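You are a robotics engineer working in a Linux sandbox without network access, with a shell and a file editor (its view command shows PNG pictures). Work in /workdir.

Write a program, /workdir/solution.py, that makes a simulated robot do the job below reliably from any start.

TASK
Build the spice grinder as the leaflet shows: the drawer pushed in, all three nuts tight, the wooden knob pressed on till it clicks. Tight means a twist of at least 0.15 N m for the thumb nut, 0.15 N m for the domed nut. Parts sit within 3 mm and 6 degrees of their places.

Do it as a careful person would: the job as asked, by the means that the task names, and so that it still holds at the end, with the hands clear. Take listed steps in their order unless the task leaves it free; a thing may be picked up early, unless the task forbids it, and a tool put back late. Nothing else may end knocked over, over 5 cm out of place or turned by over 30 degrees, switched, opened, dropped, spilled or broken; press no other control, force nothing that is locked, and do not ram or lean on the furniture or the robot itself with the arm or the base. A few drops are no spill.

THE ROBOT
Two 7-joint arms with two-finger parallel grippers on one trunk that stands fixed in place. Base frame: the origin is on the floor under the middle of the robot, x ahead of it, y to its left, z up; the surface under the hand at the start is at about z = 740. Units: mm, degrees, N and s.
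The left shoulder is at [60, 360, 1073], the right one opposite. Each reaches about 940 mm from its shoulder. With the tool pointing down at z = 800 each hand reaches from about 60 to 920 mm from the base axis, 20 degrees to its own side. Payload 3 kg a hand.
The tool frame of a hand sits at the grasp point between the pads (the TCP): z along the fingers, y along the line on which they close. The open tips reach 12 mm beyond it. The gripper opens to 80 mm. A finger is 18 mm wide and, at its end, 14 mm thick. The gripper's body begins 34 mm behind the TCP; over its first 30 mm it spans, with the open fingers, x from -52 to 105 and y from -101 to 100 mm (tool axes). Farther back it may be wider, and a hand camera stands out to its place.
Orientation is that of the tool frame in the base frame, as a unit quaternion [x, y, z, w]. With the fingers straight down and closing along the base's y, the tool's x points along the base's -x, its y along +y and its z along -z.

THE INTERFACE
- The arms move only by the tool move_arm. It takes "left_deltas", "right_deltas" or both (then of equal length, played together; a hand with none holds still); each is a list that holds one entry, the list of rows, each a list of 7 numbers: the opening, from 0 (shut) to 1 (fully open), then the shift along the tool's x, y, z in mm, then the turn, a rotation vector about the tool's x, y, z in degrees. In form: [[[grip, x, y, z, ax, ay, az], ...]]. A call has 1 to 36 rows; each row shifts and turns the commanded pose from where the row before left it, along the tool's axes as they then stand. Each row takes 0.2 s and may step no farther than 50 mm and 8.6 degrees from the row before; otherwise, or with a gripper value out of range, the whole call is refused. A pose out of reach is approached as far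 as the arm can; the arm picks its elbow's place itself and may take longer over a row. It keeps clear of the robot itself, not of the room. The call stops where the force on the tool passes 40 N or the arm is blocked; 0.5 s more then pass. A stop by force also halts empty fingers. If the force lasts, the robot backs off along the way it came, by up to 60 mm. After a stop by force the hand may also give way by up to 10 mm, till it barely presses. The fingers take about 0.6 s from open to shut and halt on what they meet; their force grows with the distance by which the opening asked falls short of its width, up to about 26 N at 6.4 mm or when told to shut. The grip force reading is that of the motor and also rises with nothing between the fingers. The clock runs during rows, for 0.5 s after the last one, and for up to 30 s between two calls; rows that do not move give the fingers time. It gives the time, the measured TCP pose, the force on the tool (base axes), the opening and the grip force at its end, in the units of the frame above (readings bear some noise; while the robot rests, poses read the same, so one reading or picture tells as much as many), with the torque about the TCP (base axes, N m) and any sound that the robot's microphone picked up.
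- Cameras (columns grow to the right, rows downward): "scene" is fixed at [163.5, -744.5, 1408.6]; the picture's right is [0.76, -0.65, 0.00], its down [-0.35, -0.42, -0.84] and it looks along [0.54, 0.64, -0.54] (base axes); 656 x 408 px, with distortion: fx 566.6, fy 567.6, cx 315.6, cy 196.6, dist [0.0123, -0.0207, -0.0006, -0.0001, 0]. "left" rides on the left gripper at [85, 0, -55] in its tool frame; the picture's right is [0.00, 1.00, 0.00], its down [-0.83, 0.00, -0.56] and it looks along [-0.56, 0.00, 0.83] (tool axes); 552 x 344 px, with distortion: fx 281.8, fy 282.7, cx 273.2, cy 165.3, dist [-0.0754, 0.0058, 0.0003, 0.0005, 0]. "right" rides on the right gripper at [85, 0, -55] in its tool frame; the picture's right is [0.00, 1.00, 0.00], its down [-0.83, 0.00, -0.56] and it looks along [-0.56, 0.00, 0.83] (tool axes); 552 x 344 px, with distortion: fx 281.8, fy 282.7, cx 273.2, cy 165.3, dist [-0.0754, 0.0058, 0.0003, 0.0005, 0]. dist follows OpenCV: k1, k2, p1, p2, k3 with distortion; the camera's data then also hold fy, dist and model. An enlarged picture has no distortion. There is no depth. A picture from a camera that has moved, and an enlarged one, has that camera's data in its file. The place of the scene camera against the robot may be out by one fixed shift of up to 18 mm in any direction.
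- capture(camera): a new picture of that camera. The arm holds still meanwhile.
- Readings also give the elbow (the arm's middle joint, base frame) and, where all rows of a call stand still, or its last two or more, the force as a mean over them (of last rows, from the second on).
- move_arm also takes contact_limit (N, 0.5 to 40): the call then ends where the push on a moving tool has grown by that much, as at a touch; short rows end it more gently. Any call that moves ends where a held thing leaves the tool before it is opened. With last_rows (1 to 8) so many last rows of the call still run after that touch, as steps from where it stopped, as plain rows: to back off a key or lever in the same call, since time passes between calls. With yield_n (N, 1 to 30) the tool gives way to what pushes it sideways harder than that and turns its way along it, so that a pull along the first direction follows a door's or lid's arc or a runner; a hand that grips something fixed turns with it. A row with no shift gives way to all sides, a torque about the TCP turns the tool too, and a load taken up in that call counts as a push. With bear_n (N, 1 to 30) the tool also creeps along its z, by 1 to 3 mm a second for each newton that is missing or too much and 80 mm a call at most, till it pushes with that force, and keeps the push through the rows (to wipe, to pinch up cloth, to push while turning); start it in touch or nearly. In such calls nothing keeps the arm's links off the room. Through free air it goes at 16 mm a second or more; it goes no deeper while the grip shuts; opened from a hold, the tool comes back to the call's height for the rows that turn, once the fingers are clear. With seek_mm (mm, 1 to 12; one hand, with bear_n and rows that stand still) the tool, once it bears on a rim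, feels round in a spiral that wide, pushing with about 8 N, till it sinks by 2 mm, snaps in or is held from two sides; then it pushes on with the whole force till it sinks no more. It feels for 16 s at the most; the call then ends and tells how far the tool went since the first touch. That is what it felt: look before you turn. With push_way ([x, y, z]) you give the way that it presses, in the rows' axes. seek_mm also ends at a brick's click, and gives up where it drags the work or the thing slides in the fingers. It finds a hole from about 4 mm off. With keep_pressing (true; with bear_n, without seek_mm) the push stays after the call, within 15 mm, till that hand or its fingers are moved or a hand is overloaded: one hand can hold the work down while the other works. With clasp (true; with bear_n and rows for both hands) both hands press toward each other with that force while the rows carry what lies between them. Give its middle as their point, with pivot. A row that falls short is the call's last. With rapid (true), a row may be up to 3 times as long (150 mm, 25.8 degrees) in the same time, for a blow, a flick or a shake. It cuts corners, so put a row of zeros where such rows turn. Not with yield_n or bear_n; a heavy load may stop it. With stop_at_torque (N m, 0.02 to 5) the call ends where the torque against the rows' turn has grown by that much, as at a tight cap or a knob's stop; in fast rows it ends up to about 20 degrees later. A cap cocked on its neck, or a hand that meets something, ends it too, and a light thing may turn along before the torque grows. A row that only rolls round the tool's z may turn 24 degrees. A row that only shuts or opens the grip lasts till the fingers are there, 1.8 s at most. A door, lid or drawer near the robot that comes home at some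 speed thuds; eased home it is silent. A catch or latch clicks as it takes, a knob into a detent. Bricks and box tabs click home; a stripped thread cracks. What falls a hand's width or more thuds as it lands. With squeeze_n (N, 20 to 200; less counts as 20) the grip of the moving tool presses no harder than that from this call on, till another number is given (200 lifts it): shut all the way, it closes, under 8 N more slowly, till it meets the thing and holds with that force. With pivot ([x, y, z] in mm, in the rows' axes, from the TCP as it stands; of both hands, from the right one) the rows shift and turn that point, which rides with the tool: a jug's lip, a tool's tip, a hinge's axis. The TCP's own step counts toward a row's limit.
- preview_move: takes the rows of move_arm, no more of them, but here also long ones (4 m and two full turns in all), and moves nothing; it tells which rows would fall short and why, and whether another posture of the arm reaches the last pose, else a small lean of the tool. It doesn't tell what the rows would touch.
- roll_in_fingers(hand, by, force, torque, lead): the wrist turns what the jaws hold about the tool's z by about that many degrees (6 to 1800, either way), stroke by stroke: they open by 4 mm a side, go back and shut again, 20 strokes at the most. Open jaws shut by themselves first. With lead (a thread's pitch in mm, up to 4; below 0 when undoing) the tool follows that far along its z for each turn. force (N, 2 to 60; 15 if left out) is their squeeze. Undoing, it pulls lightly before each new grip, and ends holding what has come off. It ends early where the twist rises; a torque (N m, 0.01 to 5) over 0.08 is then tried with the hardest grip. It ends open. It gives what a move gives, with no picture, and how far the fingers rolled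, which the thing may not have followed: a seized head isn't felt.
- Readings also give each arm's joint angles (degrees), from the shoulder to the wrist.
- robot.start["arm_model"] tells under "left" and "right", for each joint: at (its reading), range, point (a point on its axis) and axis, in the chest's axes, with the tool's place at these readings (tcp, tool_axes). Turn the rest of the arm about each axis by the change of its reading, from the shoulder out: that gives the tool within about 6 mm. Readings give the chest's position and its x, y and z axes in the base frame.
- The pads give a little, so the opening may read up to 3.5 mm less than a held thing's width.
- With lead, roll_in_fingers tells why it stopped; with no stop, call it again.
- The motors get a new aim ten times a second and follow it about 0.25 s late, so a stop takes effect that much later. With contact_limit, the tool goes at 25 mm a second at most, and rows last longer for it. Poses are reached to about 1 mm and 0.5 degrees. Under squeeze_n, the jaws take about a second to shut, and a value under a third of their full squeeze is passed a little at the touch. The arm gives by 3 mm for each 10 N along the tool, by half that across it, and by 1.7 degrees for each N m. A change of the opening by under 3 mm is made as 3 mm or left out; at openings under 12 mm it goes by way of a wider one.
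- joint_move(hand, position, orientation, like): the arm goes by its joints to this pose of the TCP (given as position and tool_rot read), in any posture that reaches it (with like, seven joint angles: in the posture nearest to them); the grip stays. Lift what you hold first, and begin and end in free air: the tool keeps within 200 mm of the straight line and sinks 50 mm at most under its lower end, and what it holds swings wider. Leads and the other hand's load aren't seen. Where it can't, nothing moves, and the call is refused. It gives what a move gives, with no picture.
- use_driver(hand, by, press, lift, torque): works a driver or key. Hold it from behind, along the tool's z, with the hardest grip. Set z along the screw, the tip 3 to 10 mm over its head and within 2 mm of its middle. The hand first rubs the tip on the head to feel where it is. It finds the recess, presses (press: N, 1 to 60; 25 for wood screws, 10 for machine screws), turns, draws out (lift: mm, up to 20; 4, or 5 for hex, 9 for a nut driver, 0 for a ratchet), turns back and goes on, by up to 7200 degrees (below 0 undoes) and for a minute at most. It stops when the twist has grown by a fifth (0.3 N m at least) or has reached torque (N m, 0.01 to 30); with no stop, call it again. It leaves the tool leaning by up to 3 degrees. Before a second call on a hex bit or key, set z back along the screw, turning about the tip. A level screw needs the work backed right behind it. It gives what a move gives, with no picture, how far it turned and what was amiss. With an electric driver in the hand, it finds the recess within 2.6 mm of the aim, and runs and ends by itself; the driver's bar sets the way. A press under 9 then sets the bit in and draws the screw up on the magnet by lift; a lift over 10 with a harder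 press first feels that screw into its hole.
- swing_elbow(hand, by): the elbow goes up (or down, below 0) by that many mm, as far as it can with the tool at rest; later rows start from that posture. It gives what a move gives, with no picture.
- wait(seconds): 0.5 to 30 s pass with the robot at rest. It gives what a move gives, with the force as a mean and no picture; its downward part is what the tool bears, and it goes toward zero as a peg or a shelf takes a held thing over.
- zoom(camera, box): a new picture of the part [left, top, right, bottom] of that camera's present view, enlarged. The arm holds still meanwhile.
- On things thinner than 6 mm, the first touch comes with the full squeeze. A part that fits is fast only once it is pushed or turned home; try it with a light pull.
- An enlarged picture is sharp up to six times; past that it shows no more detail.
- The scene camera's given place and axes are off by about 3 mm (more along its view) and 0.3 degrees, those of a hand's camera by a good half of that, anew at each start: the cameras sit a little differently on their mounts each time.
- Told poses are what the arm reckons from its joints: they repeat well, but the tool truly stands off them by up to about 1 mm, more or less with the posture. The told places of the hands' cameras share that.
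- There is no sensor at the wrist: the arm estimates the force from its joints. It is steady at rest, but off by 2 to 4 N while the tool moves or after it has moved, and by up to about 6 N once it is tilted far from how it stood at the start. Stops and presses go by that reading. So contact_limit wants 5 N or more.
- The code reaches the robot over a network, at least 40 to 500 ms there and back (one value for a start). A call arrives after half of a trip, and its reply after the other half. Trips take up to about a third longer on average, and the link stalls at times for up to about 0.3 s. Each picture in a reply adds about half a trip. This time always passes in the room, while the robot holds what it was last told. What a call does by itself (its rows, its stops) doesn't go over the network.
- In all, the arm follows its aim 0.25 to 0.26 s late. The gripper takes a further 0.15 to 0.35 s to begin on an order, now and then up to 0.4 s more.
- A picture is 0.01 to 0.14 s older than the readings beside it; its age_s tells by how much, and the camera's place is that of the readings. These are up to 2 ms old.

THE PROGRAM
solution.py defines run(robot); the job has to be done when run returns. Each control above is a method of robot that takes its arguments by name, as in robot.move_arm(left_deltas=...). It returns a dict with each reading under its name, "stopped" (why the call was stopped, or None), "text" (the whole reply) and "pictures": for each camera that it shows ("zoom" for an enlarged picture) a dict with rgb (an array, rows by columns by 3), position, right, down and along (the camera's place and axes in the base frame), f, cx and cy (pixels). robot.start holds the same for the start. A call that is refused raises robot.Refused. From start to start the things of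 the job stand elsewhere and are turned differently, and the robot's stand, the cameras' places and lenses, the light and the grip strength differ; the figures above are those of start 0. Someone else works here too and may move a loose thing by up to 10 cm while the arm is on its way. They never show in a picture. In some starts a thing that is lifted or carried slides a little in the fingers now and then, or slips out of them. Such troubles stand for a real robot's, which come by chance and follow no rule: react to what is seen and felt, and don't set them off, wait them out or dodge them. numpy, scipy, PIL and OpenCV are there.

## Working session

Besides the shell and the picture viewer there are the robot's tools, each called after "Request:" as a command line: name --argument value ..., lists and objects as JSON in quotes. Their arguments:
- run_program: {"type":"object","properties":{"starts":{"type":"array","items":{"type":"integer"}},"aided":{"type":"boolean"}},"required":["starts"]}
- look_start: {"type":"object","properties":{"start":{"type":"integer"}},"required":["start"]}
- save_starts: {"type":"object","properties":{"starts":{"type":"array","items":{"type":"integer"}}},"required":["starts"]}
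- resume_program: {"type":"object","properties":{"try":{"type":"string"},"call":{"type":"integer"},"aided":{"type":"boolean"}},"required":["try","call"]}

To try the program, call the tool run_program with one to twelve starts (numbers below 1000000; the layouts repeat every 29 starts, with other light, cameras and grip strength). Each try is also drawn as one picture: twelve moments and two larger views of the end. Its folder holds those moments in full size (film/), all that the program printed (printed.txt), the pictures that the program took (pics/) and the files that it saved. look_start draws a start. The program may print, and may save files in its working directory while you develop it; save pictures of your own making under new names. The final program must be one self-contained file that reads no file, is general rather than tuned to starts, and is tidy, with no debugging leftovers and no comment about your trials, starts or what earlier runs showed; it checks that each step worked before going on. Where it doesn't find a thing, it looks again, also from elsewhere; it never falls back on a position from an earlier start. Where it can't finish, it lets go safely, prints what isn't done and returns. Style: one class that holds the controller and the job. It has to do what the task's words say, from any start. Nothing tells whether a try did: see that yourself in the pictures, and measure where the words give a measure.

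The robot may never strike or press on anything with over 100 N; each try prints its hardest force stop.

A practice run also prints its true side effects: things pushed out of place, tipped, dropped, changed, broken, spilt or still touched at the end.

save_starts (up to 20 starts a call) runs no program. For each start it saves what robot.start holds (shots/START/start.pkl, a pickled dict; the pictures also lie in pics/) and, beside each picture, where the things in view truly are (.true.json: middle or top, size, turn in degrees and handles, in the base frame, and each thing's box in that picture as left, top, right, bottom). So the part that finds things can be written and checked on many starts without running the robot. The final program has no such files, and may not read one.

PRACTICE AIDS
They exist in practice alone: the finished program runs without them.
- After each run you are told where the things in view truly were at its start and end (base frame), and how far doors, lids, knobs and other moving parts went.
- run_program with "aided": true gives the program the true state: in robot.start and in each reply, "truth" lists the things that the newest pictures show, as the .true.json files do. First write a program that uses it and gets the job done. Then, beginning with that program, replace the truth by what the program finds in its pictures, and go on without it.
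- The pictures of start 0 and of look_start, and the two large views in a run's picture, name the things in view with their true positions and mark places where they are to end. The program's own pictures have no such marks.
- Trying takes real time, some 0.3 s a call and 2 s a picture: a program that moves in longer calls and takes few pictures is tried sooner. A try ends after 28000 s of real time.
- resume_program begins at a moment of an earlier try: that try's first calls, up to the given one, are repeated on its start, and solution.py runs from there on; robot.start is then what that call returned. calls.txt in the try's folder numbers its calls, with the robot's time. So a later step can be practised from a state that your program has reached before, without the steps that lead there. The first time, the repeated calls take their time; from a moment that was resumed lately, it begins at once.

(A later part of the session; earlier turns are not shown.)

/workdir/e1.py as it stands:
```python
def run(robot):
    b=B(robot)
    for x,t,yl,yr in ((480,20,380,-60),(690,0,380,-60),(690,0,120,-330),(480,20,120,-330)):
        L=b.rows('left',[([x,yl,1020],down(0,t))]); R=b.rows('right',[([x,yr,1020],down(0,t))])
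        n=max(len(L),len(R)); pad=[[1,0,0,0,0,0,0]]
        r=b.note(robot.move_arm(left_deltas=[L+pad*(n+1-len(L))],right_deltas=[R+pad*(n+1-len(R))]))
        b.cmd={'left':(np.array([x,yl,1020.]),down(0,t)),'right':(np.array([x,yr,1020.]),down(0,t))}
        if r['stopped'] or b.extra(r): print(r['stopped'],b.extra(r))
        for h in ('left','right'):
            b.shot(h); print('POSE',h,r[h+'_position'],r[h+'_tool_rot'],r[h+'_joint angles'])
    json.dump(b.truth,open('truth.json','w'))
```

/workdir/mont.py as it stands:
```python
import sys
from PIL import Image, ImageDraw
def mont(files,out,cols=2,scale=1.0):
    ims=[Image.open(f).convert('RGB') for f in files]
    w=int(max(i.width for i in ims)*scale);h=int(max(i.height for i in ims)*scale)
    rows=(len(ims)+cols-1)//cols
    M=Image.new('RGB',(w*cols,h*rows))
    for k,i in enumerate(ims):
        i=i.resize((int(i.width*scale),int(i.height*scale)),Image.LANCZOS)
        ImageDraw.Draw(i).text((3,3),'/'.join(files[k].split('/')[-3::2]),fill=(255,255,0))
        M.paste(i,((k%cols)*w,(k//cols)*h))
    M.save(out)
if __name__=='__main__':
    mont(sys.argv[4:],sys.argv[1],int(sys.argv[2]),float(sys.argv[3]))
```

Request:
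run_program --starts '[0,1,2,3,4,5,6,7,8,9]' --aided true

```text
start 0: the program ran to its end; ended at 9 s after 12 calls; force stops 0; side effects: none; picture: runs/012_start0/film.png
truly, at the start (base frame, mm): spice grinder case middle [726.0, 45.0, 813.0], turned 67.0 degrees; grinder drawer middle [537.0, 155.0, 762.0], turned -121.0 degrees; grinding ring middle [503.0, 8.0, 751.0], turned -130.0 degrees; cone shaft middle [743.0, 229.0, 791.0], turned -116.0 degrees; copper hopper middle [515.0, 315.0, 761.0], turned 106.0 degrees; iron bridge middle [758.0, -213.0, 754.0], turned -84.0 degrees; white bushing middle [811.0, -134.0, 747.0], turned -85.0 degrees; notched collar middle [528.0, -116.0, 744.0], turned 111.0 degrees; red crank middle [574.0, -133.0, 758.0], turned 7.0 degrees; thumb nut middle [526.0, -266.0, 747.0], turned 1.0 degrees; thumb nut middle [693.0, -366.0, 747.0], turned -23.0 degrees; domed nut middle [593.0, 26.0, 749.0], turned -48.0 degrees; wooden knob middle [417.0, -63.0, 754.0], turned 151.0 degrees; grinder parts rest middle [730.0, -217.0, 745.0], turned -84.0 degrees
truly, at the end (base frame, mm): spice grinder case middle [726.0, 45.0, 813.0], turned 67.0 degrees; grinder drawer middle [537.0, 155.0, 762.0], turned -121.0 degrees; grinding ring middle [503.0, 8.0, 751.0], turned -130.0 degrees; cone shaft middle [743.0, 229.0, 791.0], turned -116.0 degrees; copper hopper middle [515.0, 315.0, 761.0], turned 106.0 degrees; iron bridge middle [758.0, -213.0, 754.0], turned -84.0 degrees; white bushing middle [811.0, -134.0, 747.0], turned -85.0 degrees; notched collar middle [528.0, -116.0, 744.0], turned 111.0 degrees; red crank middle [574.0, -133.0, 758.0], turned 7.0 degrees; thumb nut middle [526.0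, -266.0, 747.0], turned 1.0 degrees; thumb nut middle [693.0, -366.0, 747.0], turned -23.0 degrees; domed nut middle [593.0, 26.0, 749.0], turned -48.0 degrees; wooden knob middle [417.0, -63.0, 754.0], turned 151.0 degrees; grinder parts rest middle [730.0, -217.0, 745.0], turned -84.0 degrees
POSE left [480.2, 379.9, 1020.4] [0.002, 0.985, 0.0, -0.174] [1.3, -6.5, -3.6, 131.3, -1.2, 75.2, -2.0]
POSE right [480.0, -60.0, 1020.0] [-0.002, 0.985, 0.0, -0.174] [15.8, 7.6, 16.6, 114.9, 8.7, 74.9, 28.8]
POSE left [690.6, 380.0, 1019.4] [0.001, 1.0, 0.002, -0.002] [1.2, 17.0, -3.2, 103.6, 0.8, 59.6, -2.4]
POSE right [690.4, -60.7, 1020.4] [-0.002, 1.0, -0.001, 0.0] [16.6, 29.6, 11.2, 84.9, -6.1, 66.2, 28.6]
POSE left [689.3, 120.2, 1019.3] [0.0, 1.0, 0.003, -0.002] [17.2, 24.7, 4.4, 92.1, -2.2, 63.6, 22.2]
POSE right [690.1, -330.4, 1020.1] [0.002, 1.0, 0.001, 0.002] [-1.4, 16.7, 4.5, 104.0, -1.4, 59.1, 3.8]
POSE left [479.8, 120.4, 1020.0] [0.0, 0.985, 0.001, -0.173] [18.0, 2.6, 8.6, 120.9, 8.6, 74.7, 23.0]
POSE right [480.2, -330.6, 1019.9] [0.001, 0.985, -0.001, -0.173] [-1.4, -6.5, 4.8, 131.3, 1.7, 75.0, 2.6]

start 1: the program ran to its end; ended at 9 s after 12 calls; force stops 0; side effects: none; picture: runs/012_start1/film.png
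truly, at the start (base frame, mm): spice grinder case middle [707.0, 21.0, 813.0], turned -96.0 degrees; grinder drawer middle [674.0, 173.0, 762.0], turned -89.0 degrees; grinding ring middle [474.0, 0.0, 751.0], turned 90.0 degrees; cone shaft middle [759.0, 292.0, 791.0], turned -108.0 degrees; copper hopper middle [505.0, 264.0, 761.0], turned 15.0 degrees; iron bridge middle [729.0, -166.0, 754.0], turned -102.0 degrees; white bushing middle [835.0, 12.0, 747.0], turned -68.0 degrees; notched collar middle [745.0, -362.0, 744.0], turned 55.0 degrees; red crank middle [596.0, -285.0, 752.0], turned 74.0 degrees; thumb nut middle [529.0, -314.0, 747.0], turned 17.0 degrees; thumb nut middle [579.0, -118.0, 747.0], turned 94.0 degrees; domed nut middle [546.0, 50.0, 749.0], turned 24.0 degrees; wooden knob middle [504.0, -146.0, 754.0], turned -142.0 degrees; grinder parts rest middle [702.0, -160.0, 745.0], turned -102.0 degrees; leaflet middle [909.0, -348.0, 873.0], turned -90.0 degrees
truly, at the end (base frame, mm): spice grinder case middle [707.0, 21.0, 813.0], turned -96.0 degrees; grinder drawer middle [674.0, 173.0, 762.0], turned -89.0 degrees; grinding ring middle [474.0, 0.0, 751.0], turned 90.0 degrees; cone shaft middle [759.0, 292.0, 791.0], turned -108.0 degrees; copper hopper middle [505.0, 264.0, 761.0], turned 15.0 degrees; iron bridge middle [729.0, -166.0, 754.0], turned -102.0 degrees; notched collar middle [745.0, -362.0, 744.0], turned 55.0 degrees; red crank middle [596.0, -285.0, 752.0], turned 74.0 degrees; thumb nut middle [529.0, -314.0, 747.0], turned 17.0 degrees; thumb nut middle [579.0, -118.0, 747.0], turned 94.0 degrees; domed nut middle [546.0, 50.0, 749.0], turned 24.0 degrees; wooden knob middle [504.0, -146.0, 754.0], turned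 -142.0 degrees; grinder parts rest middle [702.0, -160.0, 745.0], turned -102.0 degrees
POSE left [479.8, 379.9, 1019.3] [0.0, 0.985, 0.001, -0.173] [5.8, -6.6, -7.9, 131.4, -1.7, 75.0, -1.2]
POSE right [480.1, -59.7, 1020.2] [0.0, 0.985, -0.001, -0.174] [17.0, 7.7, 15.5, 114.7, 8.8, 75.0, 29.1]
POSE left [689.9, 380.0, 1019.6] [0.0, 1.0, -0.001, 0.0] [4.8, 16.9, -7.3, 104.0, 2.6, 59.3, -3.5]
POSE right [690.8, -59.6, 1019.9] [-0.001, 1.0, 0.001, -0.002] [17.3, 29.7, 10.2, 84.6, -5.3, 66.3, 28.3]
POSE left [690.5, 119.7, 1020.1] [0.0, 1.0, -0.001, 0.0] [20.2, 24.5, 0.7, 92.2, -0.3, 63.2, 21.0]
POSE right [690.3, -329.8, 1020.5] [-0.001, 1.0, 0.001, -0.002] [-0.5, 17.0, 3.6, 103.5, -1.1, 59.8, 3.4]
POSE left [479.6, 120.3, 1019.7] [-0.002, 0.985, 0.0, -0.171] [21.6, 2.4, 4.9, 121.1, 8.8, 74.4, 23.0]
POSE right [479.9, -329.3, 1020.7] [-0.001, 0.985, -0.001, -0.172] [-0.3, -6.6, 3.9, 131.3, 1.6, 75.0, 2.8]

start 2: the program ran to its end; ended at 14 s after 12 calls; force stops 0; side effects: none; picture: runs/012_start2/film.png
truly, at the start (base frame, mm): spice grinder case middle [669.0, 47.0, 813.0], turned -88.0 degrees; grinder drawer middle [835.0, 28.0, 762.0], turned -154.0 degrees; grinding ring middle [683.0, 217.0, 751.0], turned 140.0 degrees; cone shaft middle [776.0, 317.0, 791.0], turned -78.0 degrees; copper hopper middle [643.0, 406.0, 761.0], turned -63.0 degrees; iron bridge middle [758.0, -156.0, 754.0], turned -98.0 degrees; white bushing middle [442.0, 148.0, 747.0], turned -54.0 degrees; notched collar middle [514.0, -270.0, 744.0], turned -155.0 degrees; red crank middle [407.0, -101.0, 752.0], turned 118.0 degrees; thumb nut middle [486.0, 8.0, 747.0], turned 109.0 degrees; thumb nut middle [490.0, 91.0, 747.0], turned 153.0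 degrees; domed nut middle [542.0, -13.0, 749.0], turned 172.0 degrees; wooden knob middle [599.0, -81.0, 754.0], turned -130.0 degrees; grinder parts rest middle [730.0, -152.0, 745.0], turned -98.0 degrees; leaflet middle [949.0, -279.0, 873.0], turned -90.0 degrees
truly, at the end (base frame, mm): spice grinder case middle [669.0, 47.0, 813.0], turned -88.0 degrees; grinder drawer middle [835.0, 28.0, 762.0], turned -154.0 degrees; grinding ring middle [683.0, 217.0, 751.0], turned 140.0 degrees; cone shaft middle [776.0, 317.0, 791.0], turned -78.0 degrees; copper hopper middle [643.0, 406.0, 761.0], turned -63.0 degrees; iron bridge middle [758.0, -156.0, 754.0], turned -98.0 degrees; white bushing middle [442.0, 148.0, 747.0], turned -54.0 degrees; notched collar middle [514.0, -270.0, 744.0], turned -155.0 degrees; red crank middle [407.0, -101.0, 752.0], turned 118.0 degrees; thumb nut middle [486.0, 8.0, 747.0], turned 109.0 degrees; thumb nut middle [490.0, 91.0, 747.0], turned 153.0 degrees; domed nut middle [542.0, -13.0, 749.0], turned 172.0 degrees; wooden knob middle [599.0, -81.0, 754.0], turned -130.0 degrees; grinder parts rest middle [730.0, -152.0, 745.0], turned -98.0 degrees
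POSE left [480.3, 379.8, 1020.3] [0.002, 0.985, -0.001, -0.172] [-0.3, -6.6, -2.0, 131.4, -1.0, 74.9, -2.0]
POSE right [480.0, -59.8, 1020.1] [-0.002, 0.985, -0.001, -0.172] [20.1, 7.5, 12.2, 114.9, 9.2, 74.9, 28.5]
POSE left [690.1, 379.9, 1019.7] [0.001, 1.0, 0.001, -0.002] [-0.3, 16.9, -1.6, 103.8, 0.4, 59.6, -2.2]
POSE right [690.3, -59.8, 1020.3] [0.0, 1.0, 0.001, -0.001] [19.6, 29.4, 7.4, 84.9, -3.8, 66.1, 27.6]
POSE left [689.8, 118.6, 1019.7] [0.002, 1.0, 0.002, -0.002] [16.1, 24.8, 5.8, 91.9, -2.8, 63.7, 22.5]
POSE right [690.5, -330.6, 1020.0] [0.0, 1.0, 0.001, -0.001] [2.0, 16.9, 0.7, 103.6, -0.1, 59.6, 2.8]
POSE left [479.6, 120.2, 1020.4] [0.001, 0.985, 0.001, -0.171] [16.6, 2.5, 10.0, 121.0, 8.5, 74.5, 23.0]
POSE right [479.8, -329.8, 1020.7] [0.0, 0.985, 0.0, -0.172] [2.3, -6.6, 1.2, 131.4, 1.4, 75.0, 2.9]

start 3: the program ran to its end; ended at 10 s after 12 calls; force stops 0; side effects: none; picture: runs/012_start3/film.png
truly, at the start (base frame, mm): spice grinder case middle [743.0, -95.0, 813.0], turned -15.0 degrees; grinder drawer middle [527.0, 96.0, 762.0], turned 97.0 degrees; grinding ring middle [817.0, 58.0, 751.0], turned -45.0 degrees; cone shaft middle [768.0, 184.0, 791.0], turned -70.0 degrees; copper hopper middle [490.0, 254.0, 761.0], turned -151.0 degrees; iron bridge middle [746.0, -309.0, 754.0], turned -94.0 degrees; white bushing middle [523.0, -98.0, 747.0], turned 58.0 degrees; notched collar middle [506.0, -355.0, 744.0], turned -166.0 degrees; red crank middle [481.0, -3.0, 752.0], turned -170.0 degrees; thumb nut middle [564.0, -229.0, 747.0], turned 87.0 degrees; thumb nut middle [569.0, -45.0, 747.0], turned -72.0 degrees; domed nut middle [691.0, -219.0, 749.0], turned 96.0 degrees; wooden knob middle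 [584.0, -295.0, 754.0], turned -51.0 degrees; grinder parts rest middle [718.0, -307.0, 745.0], turned -94.0 degrees
truly, at the end (base frame, mm): spice grinder case middle [743.0, -95.0, 813.0], turned -15.0 degrees; grinder drawer middle [527.0, 96.0, 762.0], turned 97.0 degrees; grinding ring middle [817.0, 58.0, 751.0], turned -45.0 degrees; cone shaft middle [768.0, 184.0, 791.0], turned -70.0 degrees; copper hopper middle [490.0, 254.0, 761.0], turned -151.0 degrees; iron bridge middle [746.0, -309.0, 754.0], turned -94.0 degrees; white bushing middle [523.0, -98.0, 747.0], turned 58.0 degrees; notched collar middle [506.0, -355.0, 744.0], turned -166.0 degrees; red crank middle [481.0, -3.0, 752.0], turned -170.0 degrees; thumb nut middle [564.0, -229.0, 747.0], turned 87.0 degrees; thumb nut middle [569.0, -45.0, 747.0], turned -72.0 degrees; domed nut middle [691.0, -219.0, 749.0], turned 96.0 degrees; wooden knob middle [584.0, -295.0, 754.0], turned -51.0 degrees; grinder parts rest middle [718.0, -307.0, 745.0], turned -94.0 degrees
POSE left [479.7, 379.3, 1020.3] [0.001, 0.985, 0.0, -0.172] [5.8, -6.8, -7.9, 131.5, -1.6, 74.9, -1.3]
POSE right [479.6, -59.8, 1019.7] [0.002, 0.985, -0.001, -0.174] [14.4, 7.7, 18.2, 114.9, 8.5, 74.9, 29.6]
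POSE left [690.8, 380.0, 1020.2] [0.001, 1.0, 0.001, 0.0] [4.8, 17.0, -7.3, 103.7, 2.4, 59.5, -3.5]
POSE right [690.3, -60.5, 1019.3] [0.001, 1.0, 0.002, -0.001] [15.4, 29.7, 12.5, 85.1, -6.5, 66.0, 29.2]
POSE left [690.0, 119.7, 1020.1] [0.001, 1.0, 0.001, 0.0] [20.3, 24.6, 0.7, 92.1, -0.4, 63.3, 21.1]
POSE right [690.2, -329.8, 1019.7] [0.0, 1.0, 0.0, -0.001] [-2.6, 16.9, 5.8, 103.8, -1.9, 59.4, 4.0]
POSE left [479.8, 120.0, 1020.2] [-0.001, 0.985, 0.0, -0.173] [21.6, 2.6, 4.9, 120.8, 8.8, 74.7, 22.9]
POSE right [479.8, -330.1, 1020.5] [-0.001, 0.985, 0.001, -0.172] [-2.6, -6.6, 6.0, 131.3, 2.0, 75.0, 2.3]

start 4: the program ran to its end; ended at 10 s after 12 calls; force stops 0; side effects: none; picture: runs/012_start4/film.png
truly, at the start (base frame, mm): spice grinder case middle [828.0, 62.0, 813.0], turned -23.0 degrees; grinder drawer middle [602.0, 101.0, 762.0], turned -106.0 degrees; grinding ring middle [766.0, -79.0, 751.0], turned 175.0 degrees; cone shaft middle [783.0, 221.0, 791.0], turned -101.0 degrees; copper hopper middle [660.0, 252.0, 761.0], turned -158.0 degrees; iron bridge middle [733.0, -284.0, 754.0], turned -110.0 degrees; white bushing middle [445.0, 95.0, 747.0], turned 152.0 degrees; notched collar middle [560.0, -285.0, 744.0], turned -103.0 degrees; red crank middle [621.0, -462.0, 752.0], turned 129.0 degrees; thumb nut middle [514.0, -140.0, 747.0], turned 179.0 degrees; thumb nut middle [732.0, -174.0, 747.0], turned 62.0 degrees; domed nut middle [563.0, -48.0, 749.0], turned -19.0 degrees; wooden knob middle [447.0, -191.0, 754.0], turned -63.0 degrees; grinder parts rest middle [707.0, -275.0, 745.0], turned -110.0 degrees
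truly, at the end (base frame, mm): spice grinder case middle [828.0, 62.0, 813.0], turned -23.0 degrees; grinder drawer middle [602.0, 101.0, 762.0], turned -106.0 degrees; grinding ring middle [766.0, -79.0, 751.0], turned 175.0 degrees; cone shaft middle [783.0, 221.0, 791.0], turned -101.0 degrees; copper hopper middle [660.0, 252.0, 761.0], turned -158.0 degrees; iron bridge middle [733.0, -284.0, 754.0], turned -110.0 degrees; white bushing middle [445.0, 95.0, 747.0], turned 152.0 degrees; notched collar middle [560.0, -285.0, 744.0], turned -103.0 degrees; red crank middle [621.0, -462.0, 752.0], turned 129.0 degrees; thumb nut middle [514.0, -140.0, 747.0], turned 179.0 degrees; thumb nut middle [732.0, -174.0, 747.0], turned 62.0 degrees; domed nut middle [563.0, -48.0, 749.0], turned -19.0 degrees; wooden knob middle [447.0, -191.0, 754.0], turned -63.0 degrees; grinder parts rest middle [707.0, -275.0, 745.0], turned -110.0 degrees
POSE left [479.8, 379.8, 1020.1] [0.0, 0.985, -0.002, -0.174] [2.7, -6.5, -5.0, 131.3, -1.2, 75.2, -1.7]
POSE right [479.9, -60.0, 1019.8] [0.001, 0.985, 0.001, -0.175] [22.1, 7.5, 10.1, 114.9, 9.7, 75.1, 28.5]
POSE left [690.2, 380.2, 1020.1] [0.0, 1.0, 0.0, -0.001] [2.3, 16.9, -4.5, 103.8, 1.5, 59.5, -2.8]
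POSE right [689.9, -60.4, 1019.8] [0.002, 1.0, 0.001, 0.001] [21.0, 29.1, 5.5, 85.3, -2.9, 65.6, 27.2]
POSE left [689.9, 119.6, 1020.3] [0.001, 1.0, 0.001, -0.001] [18.1, 24.6, 3.3, 92.1, -1.5, 63.5, 21.7]
POSE right [690.2, -329.6, 1020.3] [0.0, 1.0, 0.0, 0.001] [3.8, 16.8, -1.1, 103.8, 0.4, 59.3, 2.5]
POSE left [479.4, 120.1, 1020.1] [-0.002, 0.984, -0.001, -0.175] [19.1, 2.6, 7.4, 120.8, 8.9, 74.9, 23.0]
POSE right [480.1, -330.0, 1020.2] [-0.001, 0.985, 0.002, -0.172] [4.1, -6.6, -0.6, 131.4, 1.3, 74.9, 2.9]

start 5: the program ran to its end; ended at 12 s after 12 calls; force stops 0; side effects: none; picture: runs/012_start5/film.png
truly, at the start (base frame, mm): spice grinder case middle [454.0, 95.0, 813.0], turned 7.0 degrees; grinder drawer middle [708.0, 167.0, 762.0], turned -71.0 degrees; grinding ring middle [679.0, -9.0, 751.0], turned 70.0 degrees; cone shaft middle [847.0, 282.0, 791.0], turned -86.0 degrees; copper hopper middle [572.0, 435.0, 761.0], turned 156.0 degrees; iron bridge middle [740.0, -136.0, 754.0], turned -81.0 degrees; white bushing middle [504.0, -167.0, 747.0], turned 141.0 degrees; notched collar middle [600.0, -30.0, 744.0], turned -132.0 degrees; red crank middle [463.0, -61.0, 752.0], turned -158.0 degrees; thumb nut middle [766.0, -15.0, 747.0], turned -141.0 degrees; thumb nut middle [739.0, -284.0, 747.0], turned -145.0 degrees; domed nut middle [585.0, -123.0, 749.0], turned 70.0 degrees; wooden knob middle [670.0, -254.0, 754.0], turned -31.0 degrees; grinder parts rest middle [712.0, -140.0, 745.0], turned -81.0 degrees; leaflet middle [944.0, -284.0, 873.0], turned -75.0 degrees
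truly, at the end (base frame, mm): spice grinder case middle [454.0, 95.0, 813.0], turned 7.0 degrees; grinder drawer middle [708.0, 167.0, 762.0], turned -71.0 degrees; grinding ring middle [679.0, -9.0, 751.0], turned 70.0 degrees; cone shaft middle [847.0, 282.0, 791.0], turned -86.0 degrees; copper hopper middle [572.0, 435.0, 761.0], turned 156.0 degrees; iron bridge middle [740.0, -136.0, 754.0], turned -81.0 degrees; white bushing middle [504.0, -167.0, 747.0], turned 141.0 degrees; notched collar middle [600.0, -30.0, 744.0], turned -132.0 degrees; red crank middle [463.0, -61.0, 752.0], turned -158.0 degrees; thumb nut middle [766.0, -15.0, 747.0], turned -141.0 degrees; thumb nut middle [739.0, -284.0, 747.0], turned -145.0 degrees; domed nut middle [585.0, -123.0, 749.0], turned 70.0 degrees; wooden knob middle [670.0, -254.0, 754.0], turned -31.0 degrees; grinder parts rest middle [712.0, -140.0, 745.0], turned -81.0 degrees
POSE left [480.3, 380.0, 1020.4] [0.0, 0.985, -0.001, -0.174] [1.0, -6.4, -3.3, 131.2, -1.1, 75.3, -1.8]
POSE right [480.2, -59.6, 1019.4] [0.001, 0.985, -0.002, -0.172] [17.5, 7.6, 15.0, 114.9, 8.7, 74.8, 29.3]
POSE left [691.0, 379.5, 1018.8] [0.0, 1.0, 0.0, -0.001] [0.8, 17.0, -2.8, 103.7, 0.9, 59.4, -2.4]
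POSE right [690.2, -60.0, 1019.3] [0.0, 1.0, 0.0, -0.001] [17.6, 29.5, 9.9, 85.0, -5.2, 66.1, 28.3]
POSE left [689.9, 120.3, 1019.6] [0.0, 1.0, 0.0, 0.0] [16.9, 24.6, 4.7, 92.3, -2.2, 63.2, 22.2]
POSE right [689.8, -330.7, 1020.2] [-0.001, 1.0, 0.001, -0.001] [-0.2, 16.8, 3.1, 103.8, -0.9, 59.5, 3.2]
POSE left [479.9, 120.3, 1019.9] [-0.001, 0.985, 0.0, -0.174] [17.6, 2.6, 8.9, 120.8, 8.7, 74.8, 23.0]
POSE right [480.2, -329.8, 1019.7] [-0.001, 0.985, 0.001, -0.171] [0.0, -6.5, 3.4, 131.4, 1.7, 74.8, 2.5]

start 6: the program ran to its end; ended at 14 s after 12 calls; force stops 0; side effects: none; picture: runs/012_start6/film.png
truly, at the start (base frame, mm): spice grinder case middle [526.0, 133.0, 813.0], turned 178.0 degrees; grinder drawer middle [889.0, 80.0, 762.0], turned -104.0 degrees; grinding ring middle [675.0, -63.0, 751.0], turned 136.0 degrees; cone shaft middle [722.0, 243.0, 791.0], turned -69.0 degrees; copper hopper middle [593.0, 352.0, 761.0], turned 9.0 degrees; iron bridge middle [775.0, -215.0, 754.0], turned -102.0 degrees; white bushing middle [781.0, 48.0, 747.0], turned -52.0 degrees; notched collar middle [590.0, -5.0, 744.0], turned -31.0 degrees; red crank middle [574.0, -163.0, 752.0], turned 55.0 degrees; thumb nut middle [603.0, -420.0, 747.0], turned -163.0 degrees; thumb nut middle [749.0, 98.0, 747.0], turned -175.0 degrees; domed nut middle [671.0, 16.0, 749.0], turned 79.0 degrees; wooden knob middle [638.0, -344.0, 754.0], turned 14.0 degrees; grinder parts rest middle [748.0, -209.0, 745.0], turned -102.0 degrees
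truly, at the end (base frame, mm): spice grinder case middle [526.0, 133.0, 813.0], turned 178.0 degrees; grinder drawer middle [889.0, 80.0, 762.0], turned -104.0 degrees; grinding ring middle [675.0, -63.0, 751.0], turned 136.0 degrees; cone shaft middle [722.0, 243.0, 791.0], turned -69.0 degrees; copper hopper middle [593.0, 352.0, 761.0], turned 9.0 degrees; iron bridge middle [775.0, -215.0, 754.0], turned -102.0 degrees; white bushing middle [781.0, 48.0, 747.0], turned -52.0 degrees; notched collar middle [590.0, -5.0, 744.0], turned -31.0 degrees; red crank middle [574.0, -163.0, 752.0], turned 55.0 degrees; thumb nut middle [603.0, -420.0, 747.0], turned -163.0 degrees; thumb nut middle [749.0, 98.0, 747.0], turned -175.0 degrees; domed nut middle [671.0, 16.0, 749.0], turned 79.0 degrees; wooden knob middle [638.0, -344.0, 754.0], turned 14.0 degrees; grinder parts rest middle [748.0, -209.0, 745.0], turned -102.0 degrees
POSE left [480.3, 379.0, 1019.7] [0.002, 0.985, 0.0, -0.172] [6.8, -6.6, -8.8, 131.4, -1.8, 74.9, -1.2]
POSE right [480.0, -60.8, 1019.8] [0.001, 0.985, 0.001, -0.174] [14.6, 7.7, 17.7, 114.9, 8.7, 74.9, 29.1]
POSE left [690.5, 379.7, 1019.8] [0.003, 1.0, 0.0, 0.001] [5.6, 16.9, -8.2, 103.9, 2.8, 59.3, -3.9]
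POSE right [690.8, -60.6, 1020.6] [0.002, 1.0, 0.001, 0.0] [15.8, 29.7, 12.2, 84.8, -6.5, 66.2, 29.2]
POSE left [689.9, 118.3, 1020.7] [0.001, 1.0, 0.001, 0.001] [21.1, 24.5, -0.1, 92.1, -0.1, 63.3, 20.9]
POSE right [690.2, -332.0, 1019.9] [0.002, 1.0, 0.001, 0.0] [-2.4, 16.9, 5.5, 103.7, -1.7, 59.4, 3.9]
POSE left [480.1, 120.1, 1020.1] [0.001, 0.985, 0.001, -0.172] [22.4, 2.6, 4.1, 120.8, 8.7, 74.7, 22.8]
POSE right [479.8, -331.0, 1020.4] [0.002, 0.985, 0.0, -0.172] [-2.3, -6.7, 5.6, 131.4, 1.9, 75.0, 2.5]

start 7: the program ran to its end; ended at 10 s after 12 calls; force stops 0; side effects: none; picture: runs/012_start7/film.png
truly, at the start (base frame, mm): spice grinder case middle [783.0, 105.0, 813.0], turned 9.0 degrees; grinder drawer middle [655.0, 288.0, 762.0], turned -91.0 degrees; grinding ring middle [752.0, 500.0, 751.0], turned -45.0 degrees; cone shaft middle [897.0, 236.0, 791.0], turned -101.0 degrees; copper hopper middle [495.0, 337.0, 761.0], turned -167.0 degrees; iron bridge middle [821.0, -128.0, 754.0], turned -98.0 degrees; white bushing middle [647.0, 128.0, 747.0], turned -52.0 degrees; notched collar middle [689.0, -29.0, 744.0], turned 72.0 degrees; red crank middle [500.0, 117.0, 752.0], turned 153.0 degrees; thumb nut middle [700.0, -293.0, 747.0], turned 36.0 degrees; thumb nut middle [616.0, -169.0, 747.0], turned 90.0 degrees; domed nut middle [664.0, 67.0, 749.0], turned -151.0 degrees; wooden knob middle [617.0, -57.0, 754.0], turned 54.0 degrees
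truly, at the end (base frame, mm): spice grinder case middle [783.0, 105.0, 813.0], turned 9.0 degrees; grinder drawer middle [655.0, 288.0, 762.0], turned -91.0 degrees; grinding ring middle [752.0, 500.0, 751.0], turned -45.0 degrees; cone shaft middle [897.0, 236.0, 791.0], turned -101.0 degrees; copper hopper middle [495.0, 337.0, 761.0], turned -167.0 degrees; iron bridge middle [821.0, -128.0, 754.0], turned -98.0 degrees; white bushing middle [647.0, 128.0, 747.0], turned -52.0 degrees; notched collar middle [689.0, -29.0, 744.0], turned 72.0 degrees; red crank middle [500.0, 117.0, 752.0], turned 153.0 degrees; thumb nut middle [700.0, -293.0, 747.0], turned 36.0 degrees; thumb nut middle [616.0, -169.0, 747.0], turned 90.0 degrees; domed nut middle [664.0, 67.0, 749.0], turned -151.0 degrees; wooden knob middle [617.0, -57.0, 754.0], turned 54.0 degrees
POSE left [479.6, 380.2, 1020.1] [0.002, 0.985, 0.0, -0.173] [2.8, -6.6, -5.0, 131.5, -1.4, 75.1, -1.7]
POSE right [480.2, -59.8, 1019.8] [-0.002, 0.985, -0.001, -0.171] [17.7, 7.5, 14.7, 115.0, 8.8, 74.7, 28.9]
POSE left [690.2, 380.0, 1020.0] [0.0, 1.0, 0.0, -0.002] [2.4, 16.9, -4.6, 103.7, 1.5, 59.6, -2.8]
POSE right [690.7, -60.0, 1020.2] [0.003, 1.0, 0.002, 0.0] [17.8, 29.5, 9.6, 84.9, -5.0, 66.0, 28.4]
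POSE left [689.9, 120.0, 1020.1] [0.0, 1.0, 0.001, -0.002] [18.2, 24.6, 3.1, 92.1, -1.5, 63.5, 21.7]
POSE right [689.9, -329.7, 1020.0] [0.002, 1.0, 0.0, -0.001] [0.1, 16.9, 2.9, 103.8, -0.9, 59.5, 3.5]
POSE left [479.4, 120.0, 1020.6] [-0.002, 0.985, -0.001, -0.173] [19.2, 2.4, 7.3, 121.0, 8.9, 74.6, 23.0]
POSE right [479.8, -329.6, 1020.2] [0.001, 0.985, -0.001, -0.173] [0.3, -6.5, 3.3, 131.3, 1.6, 75.1, 2.9]

start 8: the program ran to its end; ended at 9 s after 12 calls; force stops 0; side effects: none; picture: runs/012_start8/film.png
truly, at the start (base frame, mm): spice grinder case middle [755.0, 59.0, 813.0], turned -1.0 degrees; grinder drawer middle [560.0, 97.0, 762.0], turned 123.0 degrees; grinding ring middle [881.0, 346.0, 751.0], turned -97.0 degrees; cone shaft middle [719.0, 261.0, 791.0], turned -112.0 degrees; copper hopper middle [573.0, 299.0, 761.0], turned 141.0 degrees; iron bridge middle [772.0, -236.0, 754.0], turned -107.0 degrees; white bushing middle [710.0, -73.0, 747.0], turned -55.0 degrees; notched collar middle [508.0, -149.0, 744.0], turned -40.0 degrees; red crank middle [432.0, -196.0, 752.0], turned -99.0 degrees; thumb nut middle [791.0, -85.0, 747.0], turned -144.0 degrees; thumb nut middle [598.0, -85.0, 747.0], turned -130.0 degrees; domed nut middle [893.0, -108.0, 749.0], turned -51.0 degrees; wooden knob middle [642.0, -218.0, 754.0], turned 114.0 degrees; grinder parts rest middle [745.0, -227.0, 745.0], turned -107.0 degrees; leaflet middle [960.0, -362.0, 873.0], turned -91.0 degrees
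truly, at the end (base frame, mm): spice grinder case middle [755.0, 59.0, 813.0], turned -1.0 degrees; grinder drawer middle [560.0, 97.0, 762.0], turned 123.0 degrees; cone shaft middle [719.0, 261.0, 791.0], turned -112.0 degrees; copper hopper middle [573.0, 299.0, 761.0], turned 141.0 degrees; iron bridge middle [772.0, -236.0, 754.0], turned -107.0 degrees; notched collar middle [508.0, -149.0, 744.0], turned -40.0 degrees; red crank middle [432.0, -196.0, 752.0], turned -99.0 degrees; thumb nut middle [791.0, -85.0, 747.0], turned -144.0 degrees; thumb nut middle [598.0, -85.0, 747.0], turned -130.0 degrees; domed nut middle [893.0, -108.0, 749.0], turned -51.0 degrees; wooden knob middle [642.0, -218.0, 754.0], turned 114.0 degrees; grinder parts rest middle [745.0, -227.0, 745.0], turned -107.0 degrees
POSE left [480.4, 379.9, 1020.4] [0.002, 0.985, 0.0, -0.173] [2.0, -6.5, -4.3, 131.3, -1.2, 75.0, -1.9]
POSE right [479.4, -60.3, 1020.2] [-0.001, 0.985, 0.002, -0.174] [17.1, 7.5, 15.2, 115.0, 9.1, 74.9, 28.8]
POSE left [690.4, 379.3, 1019.2] [0.002, 1.0, -0.002, -0.002] [1.6, 16.9, -3.8, 103.7, 1.5, 59.5, -3.0]
POSE right [690.8, -60.5, 1019.7] [-0.002, 1.0, -0.001, -0.001] [17.5, 29.6, 10.0, 84.8, -5.4, 66.3, 28.2]
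POSE left [689.9, 119.8, 1019.5] [0.0, 1.0, -0.001, 0.0] [17.6, 24.6, 3.8, 92.3, -1.7, 63.2, 21.9]
POSE right [689.9, -330.2, 1020.0] [-0.002, 1.0, -0.001, -0.001] [-0.3, 16.9, 3.3, 103.8, -1.2, 59.5, 3.3]
POSE left [479.9, 119.7, 1020.5] [-0.001, 0.985, 0.001, -0.173] [18.6, 2.6, 8.0, 120.8, 8.6, 74.8, 23.2]
POSE right [479.9, -330.2, 1020.2] [-0.001, 0.985, -0.001, -0.173] [-0.2, -6.5, 3.7, 131.3, 1.5, 75.0, 2.7]

start 9: the program ran to its end; ended at 10 s after 12 calls; force stops 0; side effects: none; picture: runs/012_start9/film.png
truly, at the start (base frame, mm): spice grinder case middle [888.0, 46.0, 813.0], turned 59.0 degrees; grinder drawer middle [694.0, 4.0, 762.0], turned -4.0 degrees; grinding ring middle [452.0, -6.0, 751.0], turned -169.0 degrees; cone shaft middle [738.0, 270.0, 791.0], turned -72.0 degrees; copper hopper middle [511.0, 257.0, 761.0], turned 42.0 degrees; iron bridge middle [749.0, -258.0, 754.0], turned -83.0 degrees; white bushing middle [816.0, -286.0, 747.0], turned 31.0 degrees; notched collar middle [672.0, -137.0, 744.0], turned -76.0 degrees; red crank middle [768.0, -128.0, 752.0], turned 35.0 degrees; thumb nut middle [652.0, -391.0, 747.0], turned 119.0 degrees; thumb nut middle [610.0, -112.0, 747.0], turned 163.0 degrees; domed nut middle [850.0, -201.0, 749.0], turned -9.0 degrees; wooden knob middle [474.0, -307.0, 754.0], turned -170.0 degrees; grinder parts rest middle [721.0, -261.0, 745.0], turned -83.0 degrees
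truly, at the end (base frame, mm): spice grinder case middle [888.0, 46.0, 813.0], turned 59.0 degrees; grinder drawer middle [694.0, 4.0, 762.0], turned -4.0 degrees; grinding ring middle [452.0, -6.0, 751.0], turned -169.0 degrees; cone shaft middle [738.0, 270.0, 791.0], turned -72.0 degrees; copper hopper middle [511.0, 257.0, 761.0], turned 42.0 degrees; iron bridge middle [749.0, -258.0, 754.0], turned -83.0 degrees; white bushing middle [816.0, -286.0, 747.0], turned 31.0 degrees; notched collar middle [672.0, -137.0, 744.0], turned -76.0 degrees; red crank middle [768.0, -128.0, 752.0], turned 35.0 degrees; thumb nut middle [652.0, -391.0, 747.0], turned 119.0 degrees; thumb nut middle [610.0, -112.0, 747.0], turned 163.0 degrees; domed nut middle [850.0, -201.0, 749.0], turned -9.0 degrees; wooden knob middle [474.0, -307.0, 754.0], turned -170.0 degrees; grinder parts rest middle [721.0, -261.0, 745.0], turned -83.0 degrees
POSE left [480.3, 380.2, 1019.6] [0.002, 0.985, 0.0, -0.174] [1.2, -6.5, -3.4, 131.3, -1.3, 75.1, -1.9]
POSE right [479.7, -60.4, 1019.8] [0.001, 0.985, 0.001, -0.173] [15.6, 7.5, 16.8, 115.1, 8.8, 74.7, 29.1]
POSE left [689.7, 379.7, 1020.0] [0.002, 1.0, 0.0, 0.0] [1.0, 16.7, -3.1, 104.0, 1.1, 59.3, -2.7]
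POSE right [689.7, -60.6, 1020.0] [0.0, 1.0, -0.001, -0.002] [16.4, 29.6, 11.4, 84.9, -6.1, 66.3, 28.9]
POSE left [689.9, 119.9, 1020.2] [0.001, 1.0, 0.0, 0.001] [17.0, 24.5, 4.5, 92.4, -2.1, 63.1, 22.0]
POSE right [689.4, -330.4, 1019.8] [0.0, 1.0, -0.001, -0.001] [-1.5, 16.9, 4.6, 103.8, -1.7, 59.5, 3.8]
POSE left [479.4, 120.5, 1021.1] [0.001, 0.985, -0.002, -0.173] [17.8, 2.4, 8.7, 121.0, 8.9, 74.7, 22.7]
POSE right [479.7, -330.5, 1020.1] [-0.001, 0.985, -0.001, -0.172] [-1.5, -6.6, 5.0, 131.4, 1.6, 75.0, 2.5]
```

```bash
cd /workdir; P=$(ls -d runs/* | tail -1); ls $P $P/pics | head -50 | tr '\n' ' '
```

```text
runs/012_start9: calls.txt film film.png pics printed.txt solution.py truth.json  runs/012_start9/pics: 000_left.json 000_left.png 000_right.json 000_right.png 000_scene.json 000_scene.png 002_left.json 002_left.png 003_right.json 003_right.png 005_left.json 005_left.png 006_right.json 006_right.png 009_left.json 009_left.png 010_right.json 010_right.png 012_left.json 012_left.png 013_right.json 013_right.png 
```

```bash
cd /workdir
sed -i "s/; print('POSE'.*//" e1.py; cat lib0.py e1.py > solution.py; python mont.py m1.png 3 0.9 $(ls runs/012_start0/pics/0*_{left,right}.png | sort | tail -8) runs/012_start8/pics/006_right.png runs/012_start9/pics/009_left.png  runs/012_start7/pics/005_left.png runs/012_start5/pics/005_left.png
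```

```text
(no output)
```

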